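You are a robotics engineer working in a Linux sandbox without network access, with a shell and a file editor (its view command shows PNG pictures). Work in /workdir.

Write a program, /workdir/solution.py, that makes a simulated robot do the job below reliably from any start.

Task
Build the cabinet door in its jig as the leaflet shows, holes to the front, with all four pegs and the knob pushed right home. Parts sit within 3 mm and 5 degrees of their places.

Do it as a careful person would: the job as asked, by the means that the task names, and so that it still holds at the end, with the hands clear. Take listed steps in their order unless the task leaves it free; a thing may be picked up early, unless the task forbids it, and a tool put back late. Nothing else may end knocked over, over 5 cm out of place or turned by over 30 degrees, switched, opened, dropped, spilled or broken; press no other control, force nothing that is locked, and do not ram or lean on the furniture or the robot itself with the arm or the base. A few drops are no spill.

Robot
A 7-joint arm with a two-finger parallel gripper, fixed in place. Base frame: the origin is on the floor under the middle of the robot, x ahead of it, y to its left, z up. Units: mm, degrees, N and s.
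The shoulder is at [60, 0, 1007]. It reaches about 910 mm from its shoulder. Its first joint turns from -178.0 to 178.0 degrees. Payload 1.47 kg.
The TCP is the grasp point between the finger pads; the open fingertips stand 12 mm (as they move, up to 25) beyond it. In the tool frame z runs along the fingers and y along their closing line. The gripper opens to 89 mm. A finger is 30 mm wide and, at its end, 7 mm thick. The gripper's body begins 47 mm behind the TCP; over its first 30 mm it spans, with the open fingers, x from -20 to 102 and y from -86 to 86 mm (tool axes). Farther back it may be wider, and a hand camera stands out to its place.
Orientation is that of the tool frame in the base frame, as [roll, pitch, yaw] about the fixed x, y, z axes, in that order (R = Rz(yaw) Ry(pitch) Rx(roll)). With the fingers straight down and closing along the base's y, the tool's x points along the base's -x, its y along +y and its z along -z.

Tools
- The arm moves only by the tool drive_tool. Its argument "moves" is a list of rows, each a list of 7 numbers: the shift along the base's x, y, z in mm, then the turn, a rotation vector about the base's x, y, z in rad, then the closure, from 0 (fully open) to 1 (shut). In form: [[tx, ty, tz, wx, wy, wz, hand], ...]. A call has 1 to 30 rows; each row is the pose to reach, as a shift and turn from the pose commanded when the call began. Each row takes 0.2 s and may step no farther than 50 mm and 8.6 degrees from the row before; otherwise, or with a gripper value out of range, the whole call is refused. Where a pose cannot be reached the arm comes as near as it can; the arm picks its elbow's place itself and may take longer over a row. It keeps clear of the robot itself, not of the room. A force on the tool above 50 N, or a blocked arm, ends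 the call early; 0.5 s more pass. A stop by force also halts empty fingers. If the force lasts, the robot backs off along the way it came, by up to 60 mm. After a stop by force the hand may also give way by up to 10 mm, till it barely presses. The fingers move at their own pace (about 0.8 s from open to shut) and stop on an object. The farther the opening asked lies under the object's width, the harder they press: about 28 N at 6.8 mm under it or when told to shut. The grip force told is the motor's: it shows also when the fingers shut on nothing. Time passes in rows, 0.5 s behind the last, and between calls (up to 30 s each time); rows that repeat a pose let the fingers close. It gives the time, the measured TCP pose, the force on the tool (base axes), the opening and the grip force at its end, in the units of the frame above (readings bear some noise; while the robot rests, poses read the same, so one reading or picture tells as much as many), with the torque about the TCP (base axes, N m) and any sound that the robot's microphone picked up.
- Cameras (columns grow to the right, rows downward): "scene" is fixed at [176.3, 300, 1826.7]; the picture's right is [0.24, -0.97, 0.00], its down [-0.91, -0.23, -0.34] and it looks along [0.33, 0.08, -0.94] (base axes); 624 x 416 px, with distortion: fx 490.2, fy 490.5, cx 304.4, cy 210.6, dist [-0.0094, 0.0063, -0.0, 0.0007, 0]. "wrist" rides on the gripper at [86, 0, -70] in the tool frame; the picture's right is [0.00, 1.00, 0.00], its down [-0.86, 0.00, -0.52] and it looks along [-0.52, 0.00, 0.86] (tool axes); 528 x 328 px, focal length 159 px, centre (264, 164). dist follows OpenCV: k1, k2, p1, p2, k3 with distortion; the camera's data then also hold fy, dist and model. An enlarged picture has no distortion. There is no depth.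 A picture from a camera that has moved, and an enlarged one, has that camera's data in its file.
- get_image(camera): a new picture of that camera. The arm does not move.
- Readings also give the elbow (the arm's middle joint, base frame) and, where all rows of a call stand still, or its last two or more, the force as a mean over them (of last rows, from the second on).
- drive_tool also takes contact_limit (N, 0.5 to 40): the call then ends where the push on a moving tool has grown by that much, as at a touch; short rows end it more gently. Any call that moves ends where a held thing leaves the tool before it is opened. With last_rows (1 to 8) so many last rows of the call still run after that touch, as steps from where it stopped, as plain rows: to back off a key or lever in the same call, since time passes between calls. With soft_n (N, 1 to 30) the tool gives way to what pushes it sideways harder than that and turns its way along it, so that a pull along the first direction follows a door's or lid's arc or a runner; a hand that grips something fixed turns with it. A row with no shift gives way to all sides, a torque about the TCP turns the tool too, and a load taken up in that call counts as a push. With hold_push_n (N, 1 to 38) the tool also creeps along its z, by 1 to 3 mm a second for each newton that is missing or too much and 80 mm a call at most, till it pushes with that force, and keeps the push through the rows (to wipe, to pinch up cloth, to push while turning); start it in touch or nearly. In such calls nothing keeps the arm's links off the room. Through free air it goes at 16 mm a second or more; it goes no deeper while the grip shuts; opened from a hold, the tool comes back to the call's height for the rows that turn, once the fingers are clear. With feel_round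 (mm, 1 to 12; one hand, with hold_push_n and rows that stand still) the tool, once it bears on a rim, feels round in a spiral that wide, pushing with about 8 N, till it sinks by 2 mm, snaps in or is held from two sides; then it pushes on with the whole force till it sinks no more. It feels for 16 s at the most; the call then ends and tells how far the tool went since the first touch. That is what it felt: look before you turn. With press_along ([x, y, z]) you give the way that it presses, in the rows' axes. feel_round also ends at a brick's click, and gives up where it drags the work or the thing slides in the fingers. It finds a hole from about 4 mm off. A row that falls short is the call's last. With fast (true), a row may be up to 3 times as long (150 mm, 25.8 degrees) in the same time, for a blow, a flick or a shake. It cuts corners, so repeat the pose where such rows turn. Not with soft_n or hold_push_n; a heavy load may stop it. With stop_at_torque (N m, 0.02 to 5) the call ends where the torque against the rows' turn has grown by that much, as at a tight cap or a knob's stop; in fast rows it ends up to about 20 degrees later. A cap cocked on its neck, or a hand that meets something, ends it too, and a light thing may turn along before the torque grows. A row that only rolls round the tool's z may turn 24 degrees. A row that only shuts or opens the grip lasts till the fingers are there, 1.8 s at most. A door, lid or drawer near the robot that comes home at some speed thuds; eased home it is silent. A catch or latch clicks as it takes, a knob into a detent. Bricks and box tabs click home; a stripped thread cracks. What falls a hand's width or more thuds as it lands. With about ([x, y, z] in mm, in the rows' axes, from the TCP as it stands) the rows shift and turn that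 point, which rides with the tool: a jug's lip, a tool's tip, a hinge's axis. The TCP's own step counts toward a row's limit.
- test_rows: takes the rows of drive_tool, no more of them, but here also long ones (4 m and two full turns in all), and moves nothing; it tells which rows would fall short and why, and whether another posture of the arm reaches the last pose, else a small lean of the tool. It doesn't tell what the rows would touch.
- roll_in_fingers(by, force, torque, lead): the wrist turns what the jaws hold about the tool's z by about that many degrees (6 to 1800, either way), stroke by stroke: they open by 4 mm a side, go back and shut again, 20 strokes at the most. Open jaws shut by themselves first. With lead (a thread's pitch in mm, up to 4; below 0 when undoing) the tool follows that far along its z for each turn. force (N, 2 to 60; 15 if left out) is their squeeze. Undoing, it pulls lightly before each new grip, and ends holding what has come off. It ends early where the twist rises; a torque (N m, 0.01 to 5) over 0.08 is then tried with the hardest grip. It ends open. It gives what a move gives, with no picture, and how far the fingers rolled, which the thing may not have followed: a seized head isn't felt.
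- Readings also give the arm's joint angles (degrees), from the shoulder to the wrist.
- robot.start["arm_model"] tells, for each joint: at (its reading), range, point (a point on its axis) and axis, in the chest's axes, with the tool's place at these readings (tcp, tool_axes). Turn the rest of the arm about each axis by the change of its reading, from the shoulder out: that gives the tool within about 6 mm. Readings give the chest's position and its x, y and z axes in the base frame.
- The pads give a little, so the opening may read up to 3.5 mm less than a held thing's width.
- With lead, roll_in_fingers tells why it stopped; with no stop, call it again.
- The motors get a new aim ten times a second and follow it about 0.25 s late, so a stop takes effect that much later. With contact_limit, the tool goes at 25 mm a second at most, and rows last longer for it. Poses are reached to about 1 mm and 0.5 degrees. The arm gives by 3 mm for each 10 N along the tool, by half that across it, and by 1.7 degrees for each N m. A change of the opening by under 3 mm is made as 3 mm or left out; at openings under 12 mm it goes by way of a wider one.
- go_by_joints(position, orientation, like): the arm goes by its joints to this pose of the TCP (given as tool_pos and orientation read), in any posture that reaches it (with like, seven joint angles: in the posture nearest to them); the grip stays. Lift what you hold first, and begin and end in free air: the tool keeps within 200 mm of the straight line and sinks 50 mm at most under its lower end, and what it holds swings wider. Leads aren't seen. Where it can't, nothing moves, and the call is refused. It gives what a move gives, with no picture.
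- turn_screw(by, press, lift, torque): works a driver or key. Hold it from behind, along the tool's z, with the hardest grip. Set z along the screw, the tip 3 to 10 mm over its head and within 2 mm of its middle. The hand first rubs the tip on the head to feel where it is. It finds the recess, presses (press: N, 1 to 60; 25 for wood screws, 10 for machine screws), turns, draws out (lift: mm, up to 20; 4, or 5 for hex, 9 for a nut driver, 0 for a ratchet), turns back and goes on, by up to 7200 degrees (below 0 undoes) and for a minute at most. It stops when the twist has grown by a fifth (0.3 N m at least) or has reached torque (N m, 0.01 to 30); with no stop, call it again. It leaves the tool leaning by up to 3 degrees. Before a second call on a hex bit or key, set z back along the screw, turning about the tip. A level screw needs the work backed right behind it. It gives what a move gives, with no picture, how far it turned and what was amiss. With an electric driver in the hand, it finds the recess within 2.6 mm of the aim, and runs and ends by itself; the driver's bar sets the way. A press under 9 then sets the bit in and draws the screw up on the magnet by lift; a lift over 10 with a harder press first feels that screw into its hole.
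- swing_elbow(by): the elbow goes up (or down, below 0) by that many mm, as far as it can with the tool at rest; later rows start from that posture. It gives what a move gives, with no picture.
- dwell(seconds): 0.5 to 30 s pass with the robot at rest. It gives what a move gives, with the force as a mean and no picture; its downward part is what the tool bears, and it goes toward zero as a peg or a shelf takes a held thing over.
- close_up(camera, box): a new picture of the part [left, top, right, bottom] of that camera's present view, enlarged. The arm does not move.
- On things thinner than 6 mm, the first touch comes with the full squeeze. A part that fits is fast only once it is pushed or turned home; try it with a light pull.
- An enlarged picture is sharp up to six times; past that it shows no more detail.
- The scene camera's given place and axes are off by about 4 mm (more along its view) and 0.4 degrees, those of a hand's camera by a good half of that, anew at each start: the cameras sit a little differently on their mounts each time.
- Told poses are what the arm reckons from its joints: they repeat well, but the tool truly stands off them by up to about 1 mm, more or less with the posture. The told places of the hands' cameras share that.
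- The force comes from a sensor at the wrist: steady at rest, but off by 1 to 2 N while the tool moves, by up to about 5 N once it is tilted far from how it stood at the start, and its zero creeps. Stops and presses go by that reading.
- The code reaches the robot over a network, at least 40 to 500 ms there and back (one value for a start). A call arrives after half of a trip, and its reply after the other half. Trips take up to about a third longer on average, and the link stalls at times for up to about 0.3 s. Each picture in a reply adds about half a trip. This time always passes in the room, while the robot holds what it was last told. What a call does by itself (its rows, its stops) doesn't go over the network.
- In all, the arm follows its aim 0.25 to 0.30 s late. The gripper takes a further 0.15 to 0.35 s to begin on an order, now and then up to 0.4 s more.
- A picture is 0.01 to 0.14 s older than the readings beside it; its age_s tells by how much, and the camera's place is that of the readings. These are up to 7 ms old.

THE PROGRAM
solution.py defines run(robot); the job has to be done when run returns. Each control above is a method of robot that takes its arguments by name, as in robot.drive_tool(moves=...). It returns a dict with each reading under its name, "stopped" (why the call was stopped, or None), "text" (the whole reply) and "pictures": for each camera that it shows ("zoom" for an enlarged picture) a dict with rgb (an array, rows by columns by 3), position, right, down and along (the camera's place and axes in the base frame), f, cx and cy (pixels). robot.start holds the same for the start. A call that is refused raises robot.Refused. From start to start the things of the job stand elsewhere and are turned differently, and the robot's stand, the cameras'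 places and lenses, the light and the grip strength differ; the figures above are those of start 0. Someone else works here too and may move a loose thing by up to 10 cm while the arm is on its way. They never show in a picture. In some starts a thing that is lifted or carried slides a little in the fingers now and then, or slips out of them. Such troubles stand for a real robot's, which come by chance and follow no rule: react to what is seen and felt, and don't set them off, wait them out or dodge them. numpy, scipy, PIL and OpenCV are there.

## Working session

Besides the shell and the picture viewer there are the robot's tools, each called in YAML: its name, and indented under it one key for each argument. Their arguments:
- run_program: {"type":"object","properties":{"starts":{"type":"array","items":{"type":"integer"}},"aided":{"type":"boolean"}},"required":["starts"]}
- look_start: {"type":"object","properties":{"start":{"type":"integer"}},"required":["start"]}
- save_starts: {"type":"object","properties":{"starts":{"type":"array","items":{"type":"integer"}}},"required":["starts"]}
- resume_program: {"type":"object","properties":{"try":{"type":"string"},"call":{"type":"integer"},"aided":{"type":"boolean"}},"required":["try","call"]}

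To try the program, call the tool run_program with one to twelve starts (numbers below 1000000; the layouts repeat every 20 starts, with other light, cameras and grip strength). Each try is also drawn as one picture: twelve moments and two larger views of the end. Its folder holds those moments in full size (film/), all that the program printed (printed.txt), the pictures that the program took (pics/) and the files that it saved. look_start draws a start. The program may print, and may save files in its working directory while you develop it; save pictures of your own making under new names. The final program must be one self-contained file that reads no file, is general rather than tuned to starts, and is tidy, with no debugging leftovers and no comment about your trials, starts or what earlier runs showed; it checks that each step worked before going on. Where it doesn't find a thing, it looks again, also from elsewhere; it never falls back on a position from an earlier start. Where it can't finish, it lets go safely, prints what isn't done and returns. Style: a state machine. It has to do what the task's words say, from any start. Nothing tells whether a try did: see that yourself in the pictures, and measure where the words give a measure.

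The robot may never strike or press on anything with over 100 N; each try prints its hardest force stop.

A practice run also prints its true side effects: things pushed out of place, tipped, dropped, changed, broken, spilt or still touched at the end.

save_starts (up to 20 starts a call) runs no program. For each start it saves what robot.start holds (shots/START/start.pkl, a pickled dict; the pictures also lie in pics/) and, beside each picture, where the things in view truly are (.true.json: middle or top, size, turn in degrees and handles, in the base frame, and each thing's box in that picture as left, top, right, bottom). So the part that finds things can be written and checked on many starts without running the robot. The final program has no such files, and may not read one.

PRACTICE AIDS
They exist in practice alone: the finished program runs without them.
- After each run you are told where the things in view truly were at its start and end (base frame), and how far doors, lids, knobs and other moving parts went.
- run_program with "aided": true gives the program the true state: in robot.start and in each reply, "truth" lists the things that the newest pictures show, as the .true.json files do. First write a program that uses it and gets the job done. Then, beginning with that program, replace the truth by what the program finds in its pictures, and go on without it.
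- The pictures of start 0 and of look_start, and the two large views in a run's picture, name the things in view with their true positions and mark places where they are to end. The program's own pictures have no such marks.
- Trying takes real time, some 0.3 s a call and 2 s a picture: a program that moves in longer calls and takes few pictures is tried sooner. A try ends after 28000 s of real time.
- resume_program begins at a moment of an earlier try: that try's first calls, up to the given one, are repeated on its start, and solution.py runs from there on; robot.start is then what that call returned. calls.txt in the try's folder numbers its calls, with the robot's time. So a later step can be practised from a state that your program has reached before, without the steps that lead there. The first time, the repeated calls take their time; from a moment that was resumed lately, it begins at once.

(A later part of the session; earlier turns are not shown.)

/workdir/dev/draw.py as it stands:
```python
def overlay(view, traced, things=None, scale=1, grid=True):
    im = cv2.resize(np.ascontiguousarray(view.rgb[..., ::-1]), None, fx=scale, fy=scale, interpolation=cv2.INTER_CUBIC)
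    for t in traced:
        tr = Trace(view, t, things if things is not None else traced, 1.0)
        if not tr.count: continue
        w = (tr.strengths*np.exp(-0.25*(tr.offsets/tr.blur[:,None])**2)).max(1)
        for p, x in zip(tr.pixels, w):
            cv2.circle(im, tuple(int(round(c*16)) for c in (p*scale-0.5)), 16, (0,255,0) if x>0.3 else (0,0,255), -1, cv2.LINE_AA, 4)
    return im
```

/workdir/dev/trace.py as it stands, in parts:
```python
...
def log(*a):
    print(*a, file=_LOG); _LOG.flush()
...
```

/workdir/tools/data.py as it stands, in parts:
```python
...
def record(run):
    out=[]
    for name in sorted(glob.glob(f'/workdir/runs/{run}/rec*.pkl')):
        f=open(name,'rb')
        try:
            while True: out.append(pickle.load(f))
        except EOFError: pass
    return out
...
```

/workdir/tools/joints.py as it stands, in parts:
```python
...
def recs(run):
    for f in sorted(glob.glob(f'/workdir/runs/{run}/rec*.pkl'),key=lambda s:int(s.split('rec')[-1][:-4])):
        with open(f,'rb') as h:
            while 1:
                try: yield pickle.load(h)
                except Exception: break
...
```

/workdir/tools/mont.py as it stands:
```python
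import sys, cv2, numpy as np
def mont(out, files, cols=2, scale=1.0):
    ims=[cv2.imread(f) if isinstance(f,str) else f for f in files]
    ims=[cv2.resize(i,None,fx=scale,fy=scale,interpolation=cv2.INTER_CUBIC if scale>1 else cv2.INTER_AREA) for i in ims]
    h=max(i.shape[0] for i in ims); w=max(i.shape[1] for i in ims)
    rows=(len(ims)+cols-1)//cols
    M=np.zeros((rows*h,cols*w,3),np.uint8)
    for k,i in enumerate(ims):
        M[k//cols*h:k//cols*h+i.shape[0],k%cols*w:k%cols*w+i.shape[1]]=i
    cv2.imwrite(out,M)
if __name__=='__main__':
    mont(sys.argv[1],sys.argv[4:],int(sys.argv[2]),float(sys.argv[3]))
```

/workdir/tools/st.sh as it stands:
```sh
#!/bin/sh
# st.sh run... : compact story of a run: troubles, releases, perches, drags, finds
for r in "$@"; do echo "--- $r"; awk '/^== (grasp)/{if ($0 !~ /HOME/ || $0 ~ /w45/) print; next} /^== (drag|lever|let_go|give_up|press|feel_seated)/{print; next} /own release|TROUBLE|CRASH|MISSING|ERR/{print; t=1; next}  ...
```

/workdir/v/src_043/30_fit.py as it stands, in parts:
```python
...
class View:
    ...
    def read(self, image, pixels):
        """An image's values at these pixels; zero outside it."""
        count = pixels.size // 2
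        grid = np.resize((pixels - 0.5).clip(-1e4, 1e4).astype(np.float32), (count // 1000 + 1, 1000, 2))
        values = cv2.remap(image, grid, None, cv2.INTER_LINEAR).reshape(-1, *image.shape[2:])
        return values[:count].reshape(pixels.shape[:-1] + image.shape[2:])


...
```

run_program:
  starts: [361,368,372,373,377]
  aided: true

```text
start 361: the program ran to its end; ended at 870 s after 374 calls; force stops 0; side effects: none; picture: runs/044_start361/film.png
truly, at the start (base frame, mm): hinge stile middle [439.0, 244.0, 762.0], turned -46.0 degrees; knob stile middle [407.0, 179.0, 762.0], turned -46.0 degrees; end rail middle [247.0, 382.0, 829.0], turned -45.0 degrees; middle rail middle [304.0, 438.0, 829.0], turned -45.0 degrees; end rail middle [361.0, 495.0, 829.0], turned 135.0 degrees; door panel middle [672.0, 92.0, 808.0], turned -45.0 degrees; door panel middle [721.0, 142.0, 808.0], turned -45.0 degrees; square peg middle [561.0, 69.0, 766.0], turned -40.0 degrees; square peg middle [590.0, 39.0, 766.0], turned -45.0 degrees; square peg middle [619.0, 11.0, 766.0], turned -45.0 degrees; square peg middle [647.0, -18.0, 766.0], turned -45.0 degrees; wooden knob middle [739.0, -82.0, 760.0], turned -42.0 degrees
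truly, at the end (base frame, mm): hinge stile middle [520.0, 308.0, 802.0], turned -45.0 degrees; knob stile middle [407.0, 179.0, 762.0], turned -46.0 degrees; end rail middle [430.0, 398.0, 880.0], turned -45.0 degrees; middle rail middle [520.0, 308.0, 880.0], turned -45.0 degrees; end rail middle [610.0, 217.0, 880.0], turned 135.0 degrees; door panel middle [475.0, 352.0, 879.0], turned -45.0 degrees; door panel middle [500.0, 189.0, 743.0], turned 41.0 degrees; square peg middle [561.0, 69.0, 766.0], turned -40.0 degrees; square peg middle [590.0, 39.0, 766.0], turned -45.0 degrees; square peg middle [619.0, 11.0, 766.0], turned -45.0 degrees; square peg middle [647.0, -18.0, 766.0], turned -45.0 degrees; wooden knob middle [739.0, -82.0, 760.0], turned -42.0 degrees
carry: the part has left the fingers
carry: own release
approach: there is no way to grip the right panel
approach: there is no way to grip the right panel
approach: there is no way to grip the right panel
approach: there is no way to grip the right panel
approach: there is no way to grip the right panel
approach: there is no way to grip the right panel
approach: there is no way to grip the right panel
approach: there is no way to grip the right panel
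approach: there is no way to grip the right panel
Not done: right panel, knob stile, lower left peg, lower right peg, upper left peg, upper right peg, knob

start 368: the program ran to its end; ended at 795 s after 331 calls; force stops 0; side effects: none; picture: runs/044_start368/film.png
truly, at the start (base frame, mm): hinge stile middle [380.0, 312.0, 762.0], turned -53.0 degrees; knob stile middle [320.0, 278.0, 762.0], turned -42.0 degrees; end rail middle [177.0, 453.0, 829.0], turned -45.0 degrees; middle rail middle [233.0, 509.0, 829.0], turned -45.0 degrees; end rail middle [290.0, 566.0, 829.0], turned 135.0 degrees; door panel middle [601.0, 163.0, 808.0], turned -45.0 degrees; door panel middle [650.0, 212.0, 808.0], turned -45.0 degrees; square peg middle [489.0, 145.0, 766.0], turned -46.0 degrees; square peg middle [508.0, 124.0, 766.0], turned -49.0 degrees; square peg middle [541.0, 91.0, 766.0], turned -41.0 degrees; square peg middle [576.0, 53.0, 766.0], turned -45.0 degrees; wooden knob middle [614.0, 16.0, 772.0], turned -45.0 degrees
truly, at the end (base frame, mm): hinge stile middle [449.0, 379.0, 802.0], turned -45.0 degrees; knob stile middle [320.0, 278.0, 762.0], turned -42.0 degrees; end rail middle [358.0, 469.0, 880.0], turned -45.0 degrees; middle rail middle [449.0, 379.0, 880.0], turned -44.0 degrees; end rail middle [539.0, 290.0, 880.0], turned 135.0 degrees; door panel middle [403.0, 425.0, 879.0], turned -45.0 degrees; door panel middle [406.0, 293.0, 743.0], turned -136.0 degrees; square peg middle [489.0, 145.0, 766.0], turned -46.0 degrees; square peg middle [508.0, 124.0, 766.0], turned -49.0 degrees; square peg middle [541.0, 91.0, 766.0], turned -41.0 degrees; square peg middle [576.0, 53.0, 766.0], turned -45.0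 degrees; wooden knob middle [614.0, 16.0, 772.0], turned -45.0 degrees
carry: own release
approach: there is no way to grip the right panel
approach: there is no way to grip the right panel
approach: there is no way to grip the right panel
approach: there is no way to grip the right panel
approach: there is no way to grip the right panel
approach: there is no way to grip the right panel
approach: there is no way to grip the right panel
approach: there is no way to grip the right panel
approach: there is no way to grip the right panel
Not done: right panel, knob stile, lower left peg, lower right peg, upper left peg, upper right peg, knob

start 372: the program ran to its end; ended at 930 s after 425 calls; force stops 0; side effects: none; picture: runs/044_start372/film.png
truly, at the start (base frame, mm): hinge stile middle [531.0, 331.0, 762.0], turned -41.0 degrees; knob stile middle [463.0, 247.0, 762.0], turned -48.0 degrees; end rail middle [318.0, 453.0, 829.0], turned -45.0 degrees; middle rail middle [375.0, 509.0, 829.0], turned -45.0 degrees; end rail middle [431.0, 566.0, 829.0], turned 135.0 degrees; door panel middle [742.0, 163.0, 808.0], turned -45.0 degrees; door panel middle [792.0, 212.0, 808.0], turned -45.0 degrees; square peg middle [630.0, 138.0, 766.0], turned -48.0 degrees; square peg middle [661.0, 110.0, 766.0], turned -45.0 degrees; square peg middle [692.0, 77.0, 766.0], turned -51.0 degrees; square peg middle [720.0, 53.0, 766.0], turned -44.0 degrees; wooden knob middle [818.0, -41.0, 751.0], turned 37.0 degrees
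truly, at the end (base frame, mm): 
carry: own release
carry: own release
approach: there is no way to grip the right panel
approach: there is no way to grip the right panel
approach: there is no way to grip the right panel
approach: there is no way to grip the right panel
approach: there is no way to grip the right panel
approach: there is no way to grip the right panel
Not done: right panel, knob stile, lower left peg, lower right peg, upper left peg, upper right peg, knob

start 373: the program ran to its end; ended at 441 s after 223 calls; force stops 0; side effects: none; picture: runs/044_start373/film.png
truly, at the start (base frame, mm): hinge stile middle [343.0, 344.0, 762.0], turned -43.0 degrees; knob stile middle [278.0, 289.0, 762.0], turned -50.0 degrees; end rail middle [141.0, 488.0, 829.0], turned -45.0 degrees; middle rail middle [198.0, 545.0, 829.0], turned -45.0 degrees; end rail middle [254.0, 601.0, 829.0], turned 135.0 degrees; door panel middle [566.0, 198.0, 808.0], turned -45.0 degrees; door panel middle [615.0, 248.0, 808.0], turned -45.0 degrees; square peg middle [451.0, 176.0, 766.0], turned -50.0 degrees; square peg middle [484.0, 145.0, 766.0], turned -45.0 degrees; square peg middle [507.0, 122.0, 766.0], turned -53.0 degrees; square peg middle [532.0, 103.0, 766.0], turned -47.0 degrees; wooden knob middle [612.0, -2.0, 751.0], turned -12.0 degrees
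truly, at the end (base frame, mm): hinge stile middle [414.0, 414.0, 802.0], turned -45.0 degrees; knob stile middle [278.0, 289.0, 762.0], turned -50.0 degrees; end rail middle [324.0, 504.0, 880.0], turned -45.0 degrees; middle rail middle [414.0, 414.0, 880.0], turned -45.0 degrees; end rail middle [504.0, 324.0, 880.0], turned 135.0 degrees; door panel middle [370.0, 459.0, 879.0], turned -45.0 degrees; door panel middle [346.0, 332.0, 743.0], turned -44.0 degrees; square peg middle [451.0, 176.0, 766.0], turned -50.0 degrees; square peg middle [484.0, 145.0, 766.0], turned -45.0 degrees; square peg middle [507.0, 122.0, 766.0], turned -53.0 degrees; square peg middle [532.0, 103.0, 766.0], turned -47.0 degrees; wooden knob middle [612.0, -2.0, 751.0], turned -12.0 degrees; leaflet middle [793.0, 334.0, 873.0], turned -43.0 degrees
carry: own release
drag: a pose is out of reach
look_around: there is no free way
look_around: there is no free way
look_around: there is no free way
look_around: there is no free way
look_around: there is no free way
look_around: there is no free way
look_around: there is no free way
look_around: there is no free way
look_around: there is no free way
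look_around: there is no free way
look_around: there is no free way
look_around: there is no free way
look_around: there is no free way
look_around: there is no free way
look_around: there is no free way
look_around: there is no free way
Not done: right panel, knob stile, lower left peg, lower right peg, upper left peg, upper right peg, knob

start 377: the program ran to its end; ended at 1195 s after 413 calls; force stops 0; side effects: none; picture: runs/044_start377/film.png
truly, at the start (base frame, mm): hinge stile middle [412.0, 447.0, 762.0], turned -50.0 degrees; knob stile middle [387.0, 373.0, 762.0], turned -52.0 degrees; end rail middle [212.0, 559.0, 829.0], turned -45.0 degrees; middle rail middle [269.0, 615.0, 829.0], turned -45.0 degrees; end rail middle [325.0, 672.0, 829.0], turned 135.0 degrees; door panel middle [636.0, 269.0, 808.0], turned -45.0 degrees; door panel middle [686.0, 318.0, 808.0], turned -45.0 degrees; square peg middle [530.0, 240.0, 766.0], turned -54.0 degrees; square peg middle [555.0, 216.0, 766.0], turned -45.0 degrees; square peg middle [583.0, 187.0, 766.0], turned -45.0 degrees; square peg middle [610.0, 160.0, 766.0], turned -60.0 degrees; wooden knob middle [660.0, 82.0, 751.0], turned -2.0 degrees
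truly, at the end (base frame, mm): hinge stile middle [484.0, 485.0, 802.0], turned -45.0 degrees; knob stile middle [387.0, 372.0, 762.0], turned -52.0 degrees; end rail middle [394.0, 576.0, 880.0], turned -45.0 degrees; middle rail middle [485.0, 485.0, 880.0], turned -45.0 degrees; end rail middle [575.0, 395.0, 880.0], turned 135.0 degrees; door panel middle [439.0, 531.0, 879.0], turned 135.0 degrees; door panel middle [468.0, 365.0, 743.0], turned -141.0 degrees; square peg middle [530.0, 240.0, 766.0], turned -54.0 degrees; square peg middle [555.0, 216.0, 766.0], turned -45.0 degrees; square peg middle [583.0, 187.0, 766.0], turned -45.0 degrees; square peg middle [610.0, 160.0, 766.0], turned -60.0 degrees; wooden knob middle [660.0, 82.0, 751.0], turned -2.0 degrees
find_jig: the jig was not found
carry: own release
carry: a pose is out of reach
grasp: the part has left the fingers
approach: there is no way to grip the right panel
approach: there is no way to grip the right panel
approach: there is no way to grip the right panel
approach: there is no way to grip the right panel
approach: there is no way to grip the right panel
approach: there is no way to grip the right panel
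Not done: right panel, knob stile, lower left peg, lower right peg, upper left peg, upper right peg, knob
```

```bash
cd /workdir; for s in 361 368 372 373 377; do sh tools/st.sh 044_start$s | awk '/own release/{p=1} p||/^---/' | grep -v "PEG\|KNOB \|no way to grip\|no free way" | uniq | cut -c1-130 | awk '/found PANEL/{n++; if(n>2) next} !/found PANEL/{n=0} 1' | head -24; done
```

```text
--- 044_start361
** own release of right panel at [44. -97. 59.] x
 TRUE door panel [47.9 -97. 52.] y86 t125
== feel_seated right panel cpu 66 
 found PANEL 0.51 [70. -99. 4. 71. 66. 66.] err [-0. -0.8 0.8]
== let_go right panel cpu 169 
== let_go right panel cpu 275 
== let_go right panel cpu 372 
== let_go right panel cpu 467 
== let_go right panel cpu 568 
== let_go right panel cpu 680 
== let_go right panel cpu 791 
== let_go right panel cpu 912 
== give_up right panel cpu 1024 
== let_go right panel cpu 1024 
--- 044_start368
** own release of right panel at [-6. -102. 60.] x
 TRUE door panel [-2.9 -106.1 52.] y-103 t55
 found PANEL 0.50 [30. -92. 4. 70. 68. 69.] err [0.3 0.6 0.7]
== let_go right panel cpu 166 
== let_go right panel cpu 282 
== let_go right panel cpu 390 
== let_go right panel cpu 498 
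== let_go right panel cpu 606 
== let_go right panel cpu 733 
== let_go right panel cpu 853 
== let_go right panel cpu 979 
== give_up right panel cpu 1097 
== let_go right panel cpu 1097 
--- 044_start372
** own release of right panel at [38. -80. 59.] y
 TRUE door panel [37.7 -84.9 52.] y-0 t125
== feel_seated right panel cpu 70 
 found PANEL 0.51 [37. -112. 3. 90. -1. -1.] err [-0.4 -0.3 0.1]
== lever right panel cpu 94 
== lever right panel cpu 102 
 M026 confirm False 0/ 0 11/ 10 13/ 8 15/ 0/ 9 PANEL at [-202.1 -103.6 48.3] d [0. 0. 0.] [0. 0. 0.] ERR [-48.2 0.2 45.3]
 found PANEL 0.48 [-154. -104. 3. -1. -127. -127.] err [-0.2 -0.5 0.2]
== lever right panel cpu 139 
 TRUE door panel [-156.7 -103.8 3.] y-0 t180
** own release of right panel at [64. -80. 59.] y
 TRUE door panel [64.6 -84.9 52.] y-0 t125
== feel_seated right panel cpu 148 
 found PANEL 0.54 [68. -111. 3. 90. 2. 1.] err ?
== let_go right panel cpu 174 
== let_go right panel cpu 185 
== let_go right panel cpu 195 
== let_go right panel cpu 205 
== let_go right panel cpu 216 
== give_up right panel cpu 226 
== let_go right panel cpu 226 
--- 044_start373
** own release of right panel at [4. -81. 59.] y
 TRUE door panel [5.8 -84.9 52.] y1 t125
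== feel_seated right panel cpu 50 
 found PANEL 0.55 [2. -109. 3. 90. -0. -1.] err [-0.6 -0.5 0.4]
== drag right panel cpu 98 
!! TROUBLE a pose is out of reach
 TRUE door panel [10. -104.7 3.] y1 t180
== let_go right panel cpu 98 
== let_go right panel cpu 99 
== give_up right panel cpu 99 
== let_go right panel cpu 99 
--- 044_start377
** own release of right panel at [109. -97. 59.] x
 TRUE door panel [113.4 -97.3 52.] y-93 t54
== feel_seated right panel cpu 96 
 found PANEL 0.51 [132. -96. 15. 63. 58. 70.] err [0.6 0.4 0.7]
== grasp right panel cpu 171 grip w6 c47 gap 28 [-0.7 0.06 -0.72] perch
 M025 sight 0.55 PANEL at [260.2 -45. 123.6] d [0. 1.2 0.] [-0.1 -0.1 0.2] ERR [1. 0.3 3.6] host [0. -0.5 0.1 -0.4 0. -0.] proud 5
 TRUE door panel [259.9 -46. 100.] y-0 t90
 M026 sight 0.54 PANEL at [260.8 -46. 103.9] d [0.4 -0.5 -0.1] [0.1 -0.2 -0.1] ERR [0.9 -0. 3.9] host [0.2 -0.9 -0.1 -0.5 0. -0.] 
 TRUE door panel [259.2 -45.3 100.] y-0 t90
 M027 confirm True 14/ 13 0/ 0/ 14 32/ 15/ 16 PANEL at [236.6 -55.4 99.4] d [-23.6 -9.6 30.5] [-3.4 -4.7 -0.1] ERR [-22.6 -5.9 31.
 M028 confirm False 14/ 0/ 0 0/ 20/ 10 0/ PANEL at [236.6 -55.4 99.4] d [0. 0. 0.] [0. 0. 0.] ERR [-22.6 -5.9 31.4]
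 found PANEL 0.38 [259. -48. 63. 3. -0. -0.] ERR [-0.2 1.1 -4.8]
 M030 confirm True 33/ 0 30/ 38/ 0/ 11 0/ 0 PANEL at [261.4 -50.7 97.7] d [2.3 -2.3 34.5] [0.9 2.6 0.5] ERR [2.2 -1.2 29.7]
 M031 confirm True 23/ 28/ 31 26/ 26 0/ 0/ PANEL at [275.8 -51.3 88.4] d [14.5 -0.6 -9.3] [-1.9 -2.8 -0.3] ERR [16.6 -1.8 20.4]
 TRUE door panel [259.2 -48.1 69.] y-0 t93
** own release of right panel at [94. -95. 70.] x
 TRUE door panel [85.9 -100.7 64.] y-100 t53
== let_go right panel cpu 240 
 found PANEL 0.42 [96. -106. 23. 55. 75. 46.] err [-0.8 -0.9 -1.9]
== grasp right panel cpu 318 grip w6 c98 gap 34 [-0.62 -0.02 -0.79] perch
!! TROUBLE the part has left the fingers
 found PANEL 0.48 [73. -96. 3. 72. 65. 65.] err [-0.4 0.3 0.4]
== let_go right panel cpu 417 
```

```bash
cd /workdir && awk '/^== lever/{p=1} /^== (approach|look_around)/{p=0} p' runs/044_start372/log.txt | sed 's/  */ /g; s/\[ /[/g; s/ \]/]/g' | cut -c1-135 | head -80
```

```text
== lever right panel cpu 94 
 #207 t459 drive n1 [0.4 -0.2 -0.4] r1 -> [107.1 -113.8 86.6] F [0 0 0] gap 39.9 
 #208 t462 drive n3 [-0.5 -0. -50.] r0 {'contact_limit': 6.0} -> [106.8 -114.2 36.3] F [0 0 0] gap 39.9 
 #209 t464 drive n16 [-0. 0. -30.] r0 {'contact_limit': 4.0} -> [106.4 -113.5 24.1] F [0 0 0] gap 39.9 stopped in row 8: touch 
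 #210 t465 drive n1 [0. 0. 2.5] r0 -> [106.3 -113.7 26.5] F [0 0 0] gap 39.9 
 #211 t474 drive n9 [-208.3 13.2 -0.3] r1 {'contact_limit': 6.0} -> [-93.4 -101.1 26.5] F [1 0 0] gap 39.9 stopped in row 9: touch 
 TRUE door panel [-156. -104.5 3.] y-0 t180
 TRUE knob stile [3. -184.6 22.] y-3 t90
 #212 t477 drive n9 [8. 0. -0.1] r0 -> [-84.9 -100.9 26.3] F [0 0 0] gap 39.9 
 #213 t478 drive n2 [0. 0. 30.] r0 -> [-85.9 -101.5 56.1] F [0 -1 0] gap 39.9 
== lever right panel cpu 102 
 #217 t491 drive n1 [-0.2 -3.3 -0.1] r0 -> [-86.8 -103.8 86.2] F [0 -1 1] gap 39.9 
 #218 t494 drive n3 [-0.5 -0.1 -50.] r0 {'contact_limit': 6.0} -> [-87.7 -103.9 35.4] F [0 0 0] gap 39.9 
 #219 t496 drive n16 [0. 0. -30.] r0 {'contact_limit': 4.0} -> [-87.7 -103.2 24.4] F [0 -1 1] gap 39.9 stopped in row 9: touch 
 #220 t497 drive n1 [0. 0. 2.5] r0 -> [-87.5 -103.1 26.4] F [0 0 0] gap 39.9 
 #221 t499 drive n1 [-14.3 0.1 -0.] r0 {'contact_limit': 6.0} -> [-93.6 -103.7 26.6] F [1 0 0] gap 39.9 stopped in row 1: touch 
 TRUE door panel [-156.7 -105.2 3.] y-0 t180
 #222 t500 drive n1 [-0.9 -0. 0.] r0 -> [-93.5 -103.3 26.7] F [3 0 0] gap 39.5 
 #223 t501 drive n1 [-0.7 -0. 0.] r0 -> [-93.5 -103.3 26.7] F [3 0 0] gap 39.5 
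 #224 t502 drive n1 [-0.7 -0. 0.] r0 -> [-93.6 -103.4 26.8] F [5 0 0] gap 39.5 
 #225 t503 drive n1 [-0.4 0. 7.7] r1 -> [-93.2 -103.5 34.5] F [4 0 0] gap 39.9 
 TRUE door panel [-156. -104.5 7.] y-0 t175
 #226 t504 drive n1 [-1.1 0. 7.5] r1 -> [-93.5 -103.4 42.5] F [5 0 0] gap 39.9 
 TRUE door panel [-156.7 -105.2 11.] y-0 t170
 #227 t505 drive n1 [-1.7 0. 7.3] r1 -> [-94.9 -103.4 50.3] F [6 -1 1] gap 39.9 
 TRUE door panel [-157.4 -104.5 15.] y-0 t165
 #228 t506 drive n1 [-2.2 0. 7.1] r1 -> [-96.4 -103.5 57.3] F [7 -1 2] gap 39.9 
 TRUE door panel [-158.9 -104.5 19.] y-0 t161
 #229 t507 drive n1 [-2.7 0. 6.9] r1 -> [-99. -103.1 64.7] F [8 -2 3] gap 39.9 
 TRUE door panel [-160.3 -104.5 23.] y-0 t156
 #230 t508 drive n1 [-3.3 0. 6.6] r1 -> [-102.1 -103.2 72.1] F [7 -1 4] gap 39.9 
 TRUE door panel [-161.7 -104.5 26.] y-0 t151
 #231 t509 drive n1 [-3.9 0. 6.2] r1 -> [-105.6 -102.7 78.8] F [7 -1 5] gap 40.2 
 TRUE door panel [-163.1 -104.5 30.] y-0 t146
 #232 t510 drive n1 [-4.4 0. 5.9] r1 -> [-110.9 -102.6 85.9] F [7 -1 6] gap 39.9 
 TRUE door panel [-165.9 -104.5 33.] y-0 t140
 #233 t511 drive n1 [-4.9 0. 5.5] r1 -> [-116.1 -102.4 91.4] F [7 -1 6] gap 40.2 
 TRUE door panel [-168.8 -104.5 36.] y-0 t135
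 #234 t512 drive n1 [-5.4 0. 5.] r1 -> [-126. -103.8 92.2] F [0 0 0] gap 39.9 
 TRUE door panel [-153.9 -103.8 3.] y-0 t180
 #235 t513 drive n1 [-6.4 0. 3.6] r1 -> [-132.4 -103.6 96.6] F [0 -1 0] gap 39.9 
 #236 t514 drive n1 [-6.7 -0. 2.9] r1 -> [-139.1 -103.9 99.3] F [0 0 0] gap 39.9 
 #237 t515 drive n1 [-6.9 -0. 2.3] r1 -> [-146.3 -103.4 101.6] F [0 0 0] gap 39.9 
 #238 t516 drive n1 [-7. -0. 1.6] r1 -> [-152.9 -103.5 102.8] F [0 -1 0] gap 39.9 
 #239 t518 drive n1 [-7.1 -0. 1.] r1 -> [-159.8 -104. 104.] F [0 0 1] gap 39.9 
 #240 t518 drive n1 [-7.1 -0. 0.3] r1 -> [-167.2 -103.5 104.2] F [0 0 0] gap 39.9 
 #241 t519 drive n1 [-7. -0. -0.4] r1 -> [-173.5 -103.2 103.9] F [0 0 0] gap 39.9 
 #242 t520 drive n1 [-6.9 -0. -1.1] r1 -> [-180.9 -103.2 102.9] F [0 -1 0] gap 39.9 
 #243 t523 drive n9 [-0. -0. 8.] r0 -> [-180.6 -103.4 111.3] F [0 0 0] gap 39.9 
 #244 t524 drive n2 [0. 0. 30.] r0 -> [-181.1 -103.6 141.] F [0 -1 0] gap 39.9 
== lever right panel cpu 139 
 #274 t608 drive n1 [0.1 -1.2 -0.2] r0 -> [-84. -106. 86.4] F [0 0 0] gap 39.5 
 #275 t611 drive n3 [-0.5 0. -50.] r0 {'contact_limit': 6.0} -> [-85. -105.8 36.5] F [0 0 0] gap 39.5 
 #276 t613 drive n16 [-0. 0. -30.] r0 {'contact_limit': 4.0} -> [-84.9 -105.4 24.2] F [0 -1 0] gap 39.5 stopped in row 8: touch 
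 #277 t614 drive n1 [0. 0. 2.5] r0 -> [-84.9 -105.4 26.6] F [0 0 0] gap 39.5 
 #278 t616 drive n1 [-17.2 0.3 -0.2] r0 {'contact_limit': 6.0} -> [-93.7 -105.2 26.9] F [1 -1 0] gap 39.5 stopped in row 1: touch 
 TRUE door panel [-156.7 -103.8 3.] y-0 t180
 #279 t617 drive n1 [-0.9 -0. 0.] r0 -> [-93.7 -105.2 26.9] F [3 0 0] gap 39.5 
 #280 t618 drive n1 [-0.6 -0. 0.] r0 -> [-93.7 -105.2 26.9] F [3 0 0] gap 39.5 
 #281 t619 drive n1 [-0.7 -0. 0.] r0 -> [-93.8 -105.3 26.9] F [5 0 0] gap 39.5 
 #282 t620 drive n1 [-0.4 0. 7.7] r1 -> [-93.2 -105.4 34.] F [5 0 0] gap 39.5 
 TRUE door panel [-156.7 -103.8 7.] y-0 t176
 #283 t621 drive n1 [-1. 0. 7.5] r1 -> [-93.5 -105.3 41.6] F [5 -1 0] gap 39.5 
 TRUE door panel [-156.7 -103.8 11.] y-0 t171
 #284 t622 drive n1 [-1.6 0. 7.3] r1 -> [-94.6 -105.1 49.9] F [7 -1 1] gap 39.5 
 TRUE door panel [-157.4 -104.5 15.] y-0 t166
 #285 t623 drive n1 [-2.1 0. 7.2] r1 -> [-96.4 -104.9 56.7] F [7 -2 2] gap 39.5 
 TRUE door panel [-158.2 -103.8 18.] y-0 t161
 #286 t624 drive n1 [-2.7 0. 6.9] r1 -> [-98.9 -104.7 64.9] F [7 -1 3] gap 39.5 
 TRUE door panel [-159.6 -103.8 23.] y-0 t156
 #287 t625 drive n1 [-3.3 0. 6.6] r1 -> [-101.7 -104.6 71.2] F [7 -3 4] gap 39.9 
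 TRUE door panel [-161. -103.8 26.] y-0 t151
 #288 t626 drive n1 [-3.8 0. 6.3] r1 -> [-105.6 -104.4 79.] F [7 0 4] gap 39.5 
 TRUE door panel [-163.8 -103.8 30.] y-0 t146
 #289 t627 drive n1 [-4.4 0. 5.9] r1 -> [-110.5 -103.3 85.5] F [7 -1 5] gap 39.5 
 TRUE door panel [-165.9 -103.1 33.] y-0 t140
 #290 t628 drive n1 [-4.9 0. 5.5] r1 -> [-115.4 -103.9 90.8] F [6 -2 6] gap 39.5 
 TRUE door panel [-168.1 -103.8 36.] y-0 t136
 #291 t629 drive n1 [-5.3 0. 5.] r1 -> [-121.7 -103.3 96.9] F [5 -1 6] gap 39.5 
 TRUE door panel [-171.6 -103.1 39.] y-0 t130
```

```bash
cd /workdir && awk '/^== drag/{p=1} p' runs/044_start373/log.txt | sed 's/  */ /g; s/\[ /[/g; s/ \]/]/g' | cut -c1-330 | head -16; grep -h "found KNOB_STILE" runs/044_start3*/log.txt
```

```text
== drag right panel cpu 98 
 #217 t429 drive n1 [0.2 -0.2 -0.2] r0 -> [0.9 -108.8 92.6] F [0 0 0] gap 0.0 
 #218 t432 drive n2 [0. -0. -50.] r0 {'contact_limit': 6.0} -> [1.2 -109.2 41.8] F [0 0 0] gap 0.0 
 #219 t434 drive n16 [-0. -0. -30.] r0 {'contact_limit': 4.0} -> [0.8 -108.9 30.9] F [0 0 0] gap 0.0 stopped in row 8: touch 
 #220 t435 drive n1 [0. 0. -5.] r0 -> [1. -108.9 30.7] F [0 -5 12] gap 0.0 
 #221 t437 drive n13 [60. -0. 0.] r0 {'contact_limit': 20.0} -> [15.3 -106.7 31.] F [-4 0 9] gap 0.0 out of reach, approached as far as the arm can: row 5 (row 5: joint 3, 7 at its end (1 is at the shoulder); short by 7.0 mm and 1.0 degrees) [-124 -14 173 136 2 29 -177]
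 TRUE door panel [15.6 -104.7 3.] y2 t180
!! TROUBLE a pose is out of reach
== recover right panel cpu 98 
 #222 t438 drive n1 [0. 0. 0.] r0 -> [15.8 -106.3 32.] F [0 1 3] gap 12.9 
 TRUE door panel [10. -104.7 3.] y1 t180
 #223 t441 drive n2 [-0.8 -0.4 50.] r0 {'contact_limit': 25.0} -> [16.5 -110. 76.4] F [0 0 0] gap 12.9 
 TRUE door panel [10.7 -105.4 3.] y1 t180
== let_go right panel cpu 98 
== look_around right panel cpu 98 
!! TROUBLE there is no free way
  found KNOB_STILE 0.70 [  11. -171.   23.   -0.    0.   -1.] err [ 0.1 -0.2  0.6]
  found KNOB_STILE 0.71 [ -20. -162.   23.    0.    0.    3.] err [0.4 1.1 0.7]
  found KNOB_STILE 0.73 [   2. -183.   23.    0.    0.   -3.] err [-0.6 -0.3  0.7]
  found KNOB_STILE 0.77 [  -9. -184.   23.   -0.   -0.   -5.] err [-1.4 -0.4  1.1]
  found KNOB_STILE 0.78 [  11. -148.   23.    0.    0.   -7.] err [0.4 0.3 0.7]
```

```bash
cd /workdir && awk '/#291 /{p=1} /^== (carry)/{p=0} p' runs/044_start372/log.txt | sed 's/  */ /g; s/\[ /[/g; s/ \]/]/g; s/drive n1 \[[^]]*\] r1 //' | cut -c1-135 | head -34; ls runs/044_start372/pics | sed -n '1p;$p'; grep -n "close_up\|get_image" runs/044_start372/calls.txt | sed -n '/^2[01][0-9]:/p' | cut -c1-100; cat src/40_kin.py
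```

```text
 #291 t629 -> [-121.7 -103.3 96.9] F [5 -1 6] gap 39.5 
 TRUE door panel [-171.6 -103.1 39.] y-0 t130
 #292 t630 -> [-127.5 -103.6 101.1] F [6 -1 8] gap 39.9 
 TRUE door panel [-174.4 -103.1 41.] y-0 t126
 #293 t631 -> [-135.1 -103.5 105.4] F [4 -1 7] gap 39.5 
 TRUE door panel [-178. -103.8 43.] y-0 t120
 #294 t632 -> [-142.6 -103.5 109.1] F [3 -1 8] gap 39.5 
 TRUE door panel [-182.2 -103.8 45.] y-0 t115
 #295 t633 -> [-149.9 -103.5 111.7] F [3 -1 7] gap 39.9 
 TRUE door panel [-185.7 -103.1 46.] y-0 t110
 #296 t634 -> [-157.5 -103.3 113.3] F [2 0 7] gap 39.9 
 TRUE door panel [-190. -103.1 47.] y-0 t105
 #297 t635 -> [-165. -103.7 114.7] F [2 -1 7] gap 39.9 
 TRUE door panel [-193.5 -103.8 48.] y-0 t100
 #298 t636 -> [-173.2 -103.6 115.5] F [1 -1 7] gap 39.5 
 TRUE door panel [-197.7 -103.8 48.] y-0 t95
 #299 t637 -> [-180.7 -103.3 115.6] F [2 -1 8] gap 39.9 
 TRUE door panel [-202. -103.8 48.] y180 t90
 #300 t640 drive n8 [-0. 0. 8.] r0 -> [-179.9 -105.3 118.9] F [0 0 0] gap 39.5 
 TRUE door panel [-202. -103.8 48.] y-1 t90
 #301 t641 drive n2 [0. 0. 30.] r0 -> [-180. -105. 148.6] F [0 0 0] gap 39.5 
== approach right panel cpu 139 
 #302 t647 drive n1 [0. 0. 0.] r0 -> [-180. -104.8 148.4] F [0 0 0] gap 21.7 
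 #303 t649 drive n2 [0. 0. 25.] r0 -> [-180.6 -105.3 173.7] F [0 0 0] gap 21.7 
 #304 t652 drive n15 [-21.5 -99.9 9.7] r97 -> [-201.2 -205.2 183.7] F [0 0 1] gap 21.7 
 #305 t654 drive n6 [-0.1 0.2 -85.3] r0 -> [-202.1 -204.7 97.9] F [0 0 0] gap 21.7 
 M029 confirm True 59/ 60 PANEL at [-201. -105.4 47.9] d [1. -0.1 -0.4] [0.1 -0.3 -0.8] err [1. -1.6 -0.1]
== grasp right panel cpu 148 grip w6 c27 gap 22 [0.01 0.85 -0.53] HOME
 #307 t659 -> [-202. -204.8 97.] F [0 0 0] gap 21.7 
 #308 t662 drive n3 [0.6 50.9 -31.8] r0 {'contact_limit': 8.0} -> [-201.8 -153.9 65.4] F [0 -1 1] gap 21.7 
 #309 t664 drive n1 [0. 0. 0.] r0 -> [-201.8 -154. 65.4] F [0 0 0] gap 5.9 
 TRUE door panel [-201.3 -103.1 48.] y176 t90
 #310 t666 drive n2 [0. 0. 35.] r0 {'contact_limit': 38.0} -> [-201.3 -154.3 100.] F [0 0 0] gap 5.9 
 TRUE door panel [-200.6 -103.8 83.] y161 t90
000_scene.json
473_zoom.png
200:200 428.9 s close_up
201:201 429.3 s close_up
202:202 430.1 s close_up
203:203 430.5 s close_up
206:206 454.2 s close_up
216:216 486.1 s close_up
# ---------------------------------------------------------------------------
# The arm's kinematics
# ---------------------------------------------------------------------------

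class Kinematics:
    EASE = np.array([0.1, 0.1, 0.4, 0.1, 0.45, 0.1, 0.05])    # dislike of each joint's departure
    EASY = np.array([0.0, 20.0, 0.0, 100.0, 0.0, 50.0, 0.0])
    MARGINS = np.array([22, 22, 22, 12, 22, 22, 9])           # how far each joint should stay from its ends
    AMENDS = np.array([1, 1, 0, 1, 0, 0.7, 0])                # how readily each joint departs from an even turn
    # The middle joints' readings from which postures are sought; the last two turn the wrist over, for a level hand.
    SEEDS = [(20, 0, 100, 0, 50), (0, 0, 140, 130, 55), (0, 0, 140, -130, 55)]
    MAST = np.array([-90.0, 165.0])                           # the pole on the robot's stand
    STRAIGHT = 33.0                                           # the elbow's reading near full stretch
    NEAREST = 120.0                                           # how near the wrist may come to the first axis

    def __init__(self, start):
        model = start['arm_model']
        chest = frame(*start['chest axes'], start['chest position'])
        self.at = np.array(model['at'])
        self.low, self.high = np.array(model['range']).T
        self.low[3] = self.STRAIGHT
        self.points = apply(chest, model['point'])
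        self.axes = unit(np.array(model['axis'])) @ chest[:3, :3].T
        self.tool = chest @ frame(*model['tool_axes'], model['tcp'])
        self.wrist = apply(inv(self.tool), self.points[4])
        self.stretch = np.linalg.norm(self.forward(self.low)[1][4] - self.points[1])

    def forward(self, joints):
        """The tool's pose, and a point and the axis of each joint."""
        pose, points, axes = np.eye(4), [], []
        for point, axis, angle in zip(self.points, self.axes, joints - self.at):
            points.append(apply(pose, point))
            axes.append(pose[:3, :3] @ axis)
            step = turn(axis, angle)
            step[:3, 3] = point - step[:3, :3] @ point
            pose = pose @ step
        return pose @ self.tool, np.array(points), np.array(axes)

    def strain(self, joints, relax=True):
        """Residuals that grow in awkward postures and near the joints' ends, and their slopes."""
        margins = self.MARGINS if relax else 5
        over = joints - np.clip(joints, self.low + margins, self.high - margins)
        residuals = np.r_[relax * self.EASE * (joints - self.EASY), 3 * over]
        return residuals, np.vstack([np.diag(relax * self.EASE), np.diag(3.0 * (over != 0))])

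    def solve(self, goal, joints, relax=True):
        """A posture for a pose: the easiest found from these joints, or else the nearest; or None."""
        joints = np.array(joints, float)
        for _ in range(40):
            pose, points, axes = self.forward(joints)
            miss = np.r_[goal[:3, 3] - pose[:3, 3], 5 * six_of(goal @ inv(pose))[3:]]
            slopes = np.vstack([np.radians(np.cross(axes, pose[:3, 3] - points)).T, 5 * axes.T])
            residuals, eases = self.strain(joints, relax)
            normal = 30 * slopes.T @ slopes + eases.T @ eases + 0.5 * np.eye(7)
            step = np.linalg.solve(normal, 30 * slopes.T @ miss - eases.T @ residuals)
            size = np.abs(step).max()
            joints += step * min(1.0, 25 / max(size, 1e-9))
            if size < 0.2:
                break
        by_mast = relax and np.linalg.norm(points[3, :2] - self.MAST) < 135
        return joints if np.linalg.norm(miss) < 3 and self.allows(joints, points, relax) and not by_mast else None

    def allows(self, joints, points, with_ease=True):
        room = np.minimum(joints - self.low, self.high - joints).min()
        return room > 3 and np.linalg.norm((points[4] - points[0])[:2]) > self.NEAREST + 50 * with_ease

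    def way(self, first, last, count, straight):
        """The postures from one to another by even turns; if `straight`, amended to keep the TCP on its line."""
        line = np.linspace(*(self.forward(joints)[0][:3, 3] for joints in (first, last)), count)
        for joints, place in zip(np.linspace(first, last, count), line):
            for _ in range(4 * straight):
                pose, points, axes = self.forward(joints)
                slopes = np.radians(np.cross(axes, pose[:3, 3] - points)).T * self.AMENDS
                pull = np.linalg.solve(slopes @ slopes.T + 12 * np.eye(3), place - pose[:3, 3])
                joints = joints + self.AMENDS * (pull @ slopes)
            yield joints

    def slack(self, goal):
        """How much farther than a pose the arm would reach at full stretch."""
        x, y, z = apply(inv(goal), self.points[1])
        return self.stretch - np.hypot(np.hypot(x, y) - np.hypot(*self.wrist[:2]), z - self.wrist[2])

    def postures(self, goal):
        """(cost, joints) of the postures that reach a pose, the easiest first."""
        if self.slack(goal) < 0:
            return []
        bearing = heading(apply(goal, [0, 0, -200]) - self.points[0])
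        found, level = [], goal[2, 2] > -0.4
        for seed, roll in itertools.product(self.SEEDS if level else self.SEEDS[:1], (-120, 120)):
            joints = self.solve(goal, [bearing, *seed, roll])
            if joints is None or max(abs(joints[2]), abs(joints[0] - bearing)) > (55 if level else 85):
                continue
            if all(np.abs(joints - other).max() > 10 for _, other in found):
                found.append((np.linalg.norm(self.strain(joints)[0]), joints))
        return sorted(found, key=lambda entry: entry[0])
```

```bash
cd /workdir && cat tools/joints.py | head -20; cat > /tmp/j.py <<'E'
__name__='x'
exec(open('/workdir/tools/data.py').read())
R=record('044_start373')
for k,c in enumerate(R[1:],1):
    if k>178 and c[0]!='close_up': print(k,c[0][:5],len(c[1].get('moves',[])),np.round(c[2]['joint angles']).astype(int),np.round(c[2]['tool_pos']).astype(int))
E
python3 /tmp/j.py; grep -n "^==\|own rel" runs/044_start373/log.txt | sed -n '/own rel/,/drag/p' | cut -c1-80;  grep  "#21[0-6]" runs/044_start373/log.txt | cut -c1-150
```

```text
# joints along a run: python3 tools/joints.py RUN FROM TO  (or RUN... with 'max')
import pickle,glob,sys,numpy as np
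def recs(run):
    for f in sorted(glob.glob(f'/workdir/runs/{run}/rec*.pkl'),key=lambda s:int(s.split('rec')[-1][:-4])):
        with open(f,'rb') as h:
            while 1:
                try: yield pickle.load(h)
                except Exception: break
if sys.argv[1]=='max':
    for run in sys.argv[2:]:
        J=np.array([r[2]['joint angles'] for r in recs(run) if isinstance(r,tuple) and 'joint angles' in r[2]])
        if len(J): print(run,J.min(0).round().astype(int),J.max(0).round().astype(int))
else:
    last=None
    for n,r in enumerate(recs(sys.argv[1])):
        if n and int(sys.argv[2])<=n<=int(sys.argv[3]) and 'joint angles' in r[2]:
            j=np.round(r[2]['joint angles']).astype(int)
            if last is None or abs(j-last).max()>8: print(n,r[0],j); last=j
179 drive 16 [-84 -28 116  99  27  70  70] [459 369 957]
180 drive 7 [-83 -27 114  96  25  74  70] [458 369 988]
181 drive 3 [-84 -25 114  92  23  78  72] [ 458  369 1018]
182 drive 1 [-84 -25 114  92  24  78  72] [ 458  369 1018]
183 drive 14 [-64  55 130 135 -56  68  42] [ 356  301 1050]
184 swing 0 [-115   31  163  140  -14   46   11] [ 356  302 1050]
185 drive 1 [-114   31  163  140  -14   46   11] [ 356  301 1050]
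189 drive 9 [-97 -24 134  74  17  89  -6] [ 427  429 1085]
190 swing 0 [-102  -22  141   74   14   89   -4] [ 427  428 1085]
191 drive 2 [-100  -21  140   79   14   84   -4] [ 427  428 1060]
194 drive 20 [-62  29 152 137 -34  75 -71] [165 336 995]
195 swing 0 [-65  28 154 137 -33  74 -72] [166 336 995]
198 drive 19 [-89  -4 130 131   3  72  -8] [305 217 862]
199 drive 19 [-120   24  122  126    0   67   90] [463  39 995]
200 swing 0 [-139   16  138  126   10   68   81] [463  40 995]
205 drive 1 [-139   16  138  126   10   68   81] [463  40 995]
206 drive 23 [-106   -3  130  130   17   56  -61] [427 209 880]
207 drive 22 [-124   -6  174  135    1   39 -175] [338 336 830]
209 drive 20 [-83   0 138 123 -14  66 -25] [338 323 928]
210 drive 20 [-93  24 154 111 -10  91 114] [ 276  290 1128]
211 swing 0 [-96  24 157 111  -9  91 112] [ 277  290 1128]
212 drive 19 [-89  12 142 148 -11  41 111] [277 290 848]
214 drive 20 [-71  -1 123 142   7  40 -40] [294 317 829]
215 drive 20 [-123   -6  174  134    1   40 -175] [337 337 833]
217 drive 1 [-123   -6  173  134    1   40 -175] [337 336 833]
218 drive 2 [-121  -13  172  136    3   31 -176] [337 336 782]
219 drive 16 [-124  -14  175  136    2   29 -176] [337 336 771]
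220 drive 1 [-124  -14  174  136    2   30 -176] [337 336 771]
221 drive 13 [-124  -14  173  136    2   29 -177] [348 328 771]
222 drive 1 [-125  -14  174  136    2   29 -177] [349 328 772]
223 drive 2 [-122   -8  171  136    0   37 -175] [347 325 816]
267:** own release of right panel at [  4. -81.  59.] y
272:== trace_slip right panel cpu 50 
273:== feel_seated right panel cpu 50 
285:== look_around right panel cpu 53 
299:== approach right panel cpu 68 
312:== drag right panel cpu 98 
   #210 t402 drive n20 [-20.1 -66.5 200.5] r138  -> [  -9.  -184.6  387.8] F [0 0 0] gap 0.0  
   #211 t403 swing  -> [  -8.4 -184.3  388.3] F [0 0 0] gap 0.0  [-96  24 157 111  -9  91 112]
   #212 t407 drive n19 [  -0.    0. -280.] r0  -> [  -8.1 -184.   108.1] F [0 0 0] gap 0.0  
   #214 t418 drive n20 [ -7.3  31.1 -18.6] r138  -> [ -15.6 -153.1   88.9] F [0 0 0] gap 0.0  
   #215 t422 drive n20 [17.1 44.5  3. ] r138  -> [   0.9 -108.5   93.1] F [0 0 0] gap 0.0  
```

```bash
cd /workdir && python3 tools/joints.py 044_start373 130 180 | tail -22; grep -n "^==\|own rel\|#1[67][0-9]" runs/044_start373/log.txt | tail -75 | head -36 | cut -c1-140; python3 tools/joints.py max $(ls runs | grep "^03[3-9]\|^04") | awk '{gsub(/[\[\]]/," "); if ($4<-70||$11>70) print}'
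```

```text
130 drive_tool [ 25  15  13  91  -4  75 -96]
131 drive_tool [  14   15    8  100   -2   66 -112]
135 drive_tool [  14   22    8  109   -4   50 -111]
139 drive_tool [ 34   5  25  94  -2  81 -76]
143 drive_tool [ 36  17  25  80  -7  85 -74]
149 drive_tool [ 35  17  25  90  -7  75 -74]
151 drive_tool [ 34  18  25  98  -8  65 -74]
158 drive_tool [ 35  17  26  81  -7  84 -75]
159 drive_tool [  11   30   16   82   -8   69 -107]
164 drive_tool [  11   35   15   89  -10   57 -105]
167 drive_tool [   7   12   18   95   -4   73 -109]
168 drive_tool [  22  -18   30  154   21   12 -100]
169 drive_tool [-49  -3  98 158  -2  -8 -83]
171 drive_tool [-79  32 121 156 -71  25 -34]
173 drive_tool [-74  46 147 123 -40  73 -55]
174 drive_tool [-70 -22 109 106  21  80 -15]
175 drive_tool [-66 -34  82  89  34  95  64]
176 swing_elbow [-68 -11 104  91  10  87  80]
177 drive_tool [-84 -26 113  92  24  79  72]
179 drive_tool [-84 -28 116  99  27  70  70]
253:== grasp right panel cpu 49 grip w6 c3 gap 22 [ 0. -0. -1.] HOME
254:   #162 t270 drive n1 [0. 0. 0.] r0  -> [270.9  25.4 170.4] F [0 0 0] gap 21.8  
255:   #163 t271 drive n1 [-0.6 -0.5 -0.8] r0  -> [270.9  25.3 169.4] F [0 0 0] gap 21.8  
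256:   #164 t274 drive n3 [  0.1  -0.2 -60. ] r0 {'contact_limit': 8.0} -> [271.1  24.9 109.8] F [0 0 0] gap 21.8  
257:   #165 t275 drive n1 [0. 0. 0.] r0  -> [270.9  24.7 109.9] F [0 0 0] gap 5.9  
259:   #166 t277 drive n2 [-0.  0. 35.] r0 {'contact_limit': 38.0} -> [270.6  25.2 144.5] F [0 0 0] gap 5.9  
261:   #167 t279 drive n6 [-30.4 -68.5 125. ] r0  -> [240.1 -44.4 269.2] F [0 0 0] gap 5.9  
263:   #168 t282 drive n7 [-225.1  -56.6  -90.5] r30  -> [  15.1 -100.6  179.2] F [0 0 0] gap 5.9  
265:   #169 t284 drive n6 [  0.   0. -85.] r0  -> [  14.9 -100.9   94.2] F [0 0 0] gap 5.9  
267:** own release of right panel at [  4. -81.  59.] y
268:   #170 t285 drive n1 [0. 0. 0.] r0  -> [  15.2 -101.1   94.2] F [0 0 0] gap 30.0  
270:   #171 t288 drive n3 [ -0.  -35.   60.6] r0  -> [  15.5 -135.4  155.3] F [0 0 0] gap 30.0  
272:== trace_slip right panel cpu 50 
273:== feel_seated right panel cpu 50 
274:   #172 t289 drive n1 [0. 0. 0.] r0  -> [  15.5 -135.4  155. ] F [0 0 0] gap 0.0  
275:   #173 t295 drive n12 [ -0.  -0. 280.] r0  -> [  14.8 -135.6  435.1] F [0 0 0] gap 0.0  
276:   #174 t299 drive n15 [  -3.5   52.8 -223.9] r96  -> [ 12.1 -82.1 210.8] F [0 0 0] gap 0.0  
277:   #175 t302 drive n14 [ 46.5  31.9 152.3] r93  -> [ 58.3 -51.1 363.9] F [0 0 0] gap 0.0  
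278:   #176 t304 swing  -> [ 58.9 -51.  363. ] F [0 0 0] gap 0.0  [-68 -11 104  91  10  87  80]
279:   #177 t306 drive n7 [  5.4  50.8 -85. ] r0  -> [ 64.4   0.3 278.1] F [0 0 0] gap 0.0  
280:   #178 t308 drive n2 [ -0.1  -0.1 -30. ] r0 {'contact_limit': 6.0} -> [ 63.5  -0.5 247.9] F [0 0 0] gap 0.0  
281:   #179 t311 drive n16 [  0.   0. -31.] r0 {'contact_limit': 3.5} -> [ 64.    0.5 217. ] F [0 0 0] gap 0.0  
285:== look_around right panel cpu 53 
299:== approach right panel cpu 68 
312:== drag right panel cpu 98 
320:== recover right panel cpu 98 
325:== let_go right panel cpu 98 
326:== look_around right panel cpu 98 
328:== recover right panel cpu 98 
329:== let_go right panel cpu 98 
330:== look_around right panel cpu 98 
332:== recover right panel cpu 99 
333:== let_go right panel cpu 99 
334:== look_around right panel cpu 99 
336:== recover right panel cpu 99 
337:== let_go right panel cpu 99 
033_start240     4  -19  -75   39  -60    6 -163   122  54  55 143  63  98 176 
033_start241   -35  -42  -91   42  -69  -80 -176   127  59  60 156  71  98 176 
033_start249   -20  -41  -86   64  -46    2 -173   128  47  51 156  89  86 171 
033_start252     3  -21  -99   35  -58    5 -161   145  68  45 137  63 103 176 
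033_start254    -1  -20 -117   38  -56    6 -162   145  94  45 136 110 102 170 
033_start257     6  -21  -76   38  -62   -4 -162   123  65  53 146  52 107 176 
034_start260     1  -13  -73   26  -75    4 -161   121  55  53 146  63 105 176 
034_start263   -13  -39  -87   60  -49  -79 -171   129  52  36 154  79  98 161 
036_start289    -8  -37  -87   60  -48    3 -174   127  48  38 156  72 100 172 
036_start292     3  -20  -99   36  -56    6 -162   144  69  44 136  65 103 174 
036_start294    -8  -22 -120   33  -57    6 -162   119  91  38 136 102 110 176 
036_start297     6  -14 -100   38  -60  -77 -167   130  64  47 146  60 104 176 
037_start298   -58  -20   -4   38  -58   -4 -175    57  55 103 151  66 100 176 
037_start300   -22  -12  -76   39  -59  -28 -172    85  55  72 143  72  98 176 
037_start301   -29  -41  -90   43  -71  -81 -177   125  58  62 157  77  99 177 
037_start302   -94  -45   -5   71  -68    1 -167    61  54 124 163  84 103 167 
037_start303   -28  -38  -86   60  -45  -57 -170   128  51  40 154  79  99 161 
037_start304   -60  -35  -47   39  -33  -76 -164    92  59 104 146  67  97 175 
037_start305  -111  -49  -14   63  -64    4 -169    70  37  73 164  82 110 171 
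038_start308  -126  -41  -12   66  -97  -50 -175    63  58 150 156  94  97 166 
038_start309    -7  -38  -87   60  -47    2 -174   129  47  40 156  88  86 171 
038_start312     2  -20  -98   37  -57    5 -162   144  68  38 136  63 102 175 
038_start314    -1  -20 -122   38  -54    5 -163   119  92  39 136 104 112 174 
038_start315   -24  -48  -42   33  -53   -1 -176    73  52  73 164  81 112 154 
039_start317    -4  -25  -77   18  -53  -80 -161   124  65  56 161  79 105 176 
039_start318   -58  -28  -89   38  -50  -84 -175   134  55 103 155  73 111 176 
039_start319   -33  -36 -140   73 -116  -34 -176   158  45  45 156  81  99 175 
039_start321   -45  -44  -90   45  -50  -86 -175   125  76  58 156  75 104 176 
039_start323  -111  -48  -24   36  -20   -2 -166    68  82  75 165  50 118 166 
039_start325   -49  -64  -24   22 -103  -86 -176   106  82 102 175 113 124 169 
043_start346   -34  -46  -90   33  -59  -13 -166   122  63  52 172  91 116 170 
043_start349   -18  -44  -84   39  -47    2 -175   125  45  43 156  88  98 160 
043_start351   -68  -56 -174   44 -120  -42 -176   149  43 118 170  75 111 176 
043_start352   -17  -22 -100   34  -58    0 -162   145  60  39 138  63 104 173 
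044_start361   -60  -44  -16   36  -26    2 -174    56  52 108 154  59 102 164 
044_start372   -20  -22  -19   34  -82  -78 -163    62  59  89 165  48 102 171 
044_start373  -139  -43  -57   67  -71   -8 -177    83  55 175 158  34  95 129 
```

```bash
cd /workdir && cat > tools/tangle.py <<'E'
# how far the shoulder is turned round (|J3| + |J1 - bearing|): at the start of each approach, and at most
import re,os,sys
sys.argv=['x','max']; exec(open('/workdir/tools/joints.py').read())
for run in sorted(os.listdir('runs')):
    if run<'033' or not os.path.exists(f'runs/{run}/log.txt'): continue
    S={}
    for n,r in enumerate(recs(run)):
        if isinstance(r,tuple) and 'joint angles' in r[2]:
            j=r[2]['joint angles']; p=r[2]['tool_pos']; S[n]=round(abs(j[2])+abs(j[0]-np.degrees(np.arctan2(p[1],p[0]-60))))
    if not S: continue
    at=[]; n=0
    for l in open(f'runs/{run}/log.txt'):
        if m:=re.match(r'   #(\d+)',l): n=int(m[1])
        if l.startswith('== approach') and n in S: at.append(S[n])
    if max(S.values())>150: print(run,'max',max(S.values()),'at approach',[a for a in at if a>110])
E
python3 tools/tangle.py
```

```text
033_start241 max 179 at approach [179]
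033_start249 max 169 at approach [169]
033_start252 max 197 at approach [132]
033_start254 max 197 at approach [138]
034_start263 max 171 at approach [171]
036_start289 max 169 at approach [169]
036_start292 max 196 at approach [138]
036_start294 max 187 at approach [175]
036_start297 max 177 at approach []
037_start298 max 203 at approach []
037_start301 max 177 at approach [177]
037_start302 max 241 at approach [220]
037_start303 max 169 at approach [169]
037_start304 max 211 at approach [159]
037_start305 max 178 at approach []
038_start308 max 314 at approach [307, 187]
038_start309 max 170 at approach [170]
038_start312 max 195 at approach [137]
038_start314 max 187 at approach [175]
039_start317 max 152 at approach []
039_start318 max 203 at approach []
039_start319 max 267 at approach [247]
039_start321 max 177 at approach []
039_start323 max 178 at approach []
039_start325 max 172 at approach []
043_start346 max 181 at approach []
043_start349 max 164 at approach [164]
043_start351 max 331 at approach [256]
043_start352 max 198 at approach []
044_start361 max 215 at approach []
044_start372 max 156 at approach []
044_start373 max 349 at approach [283]
```

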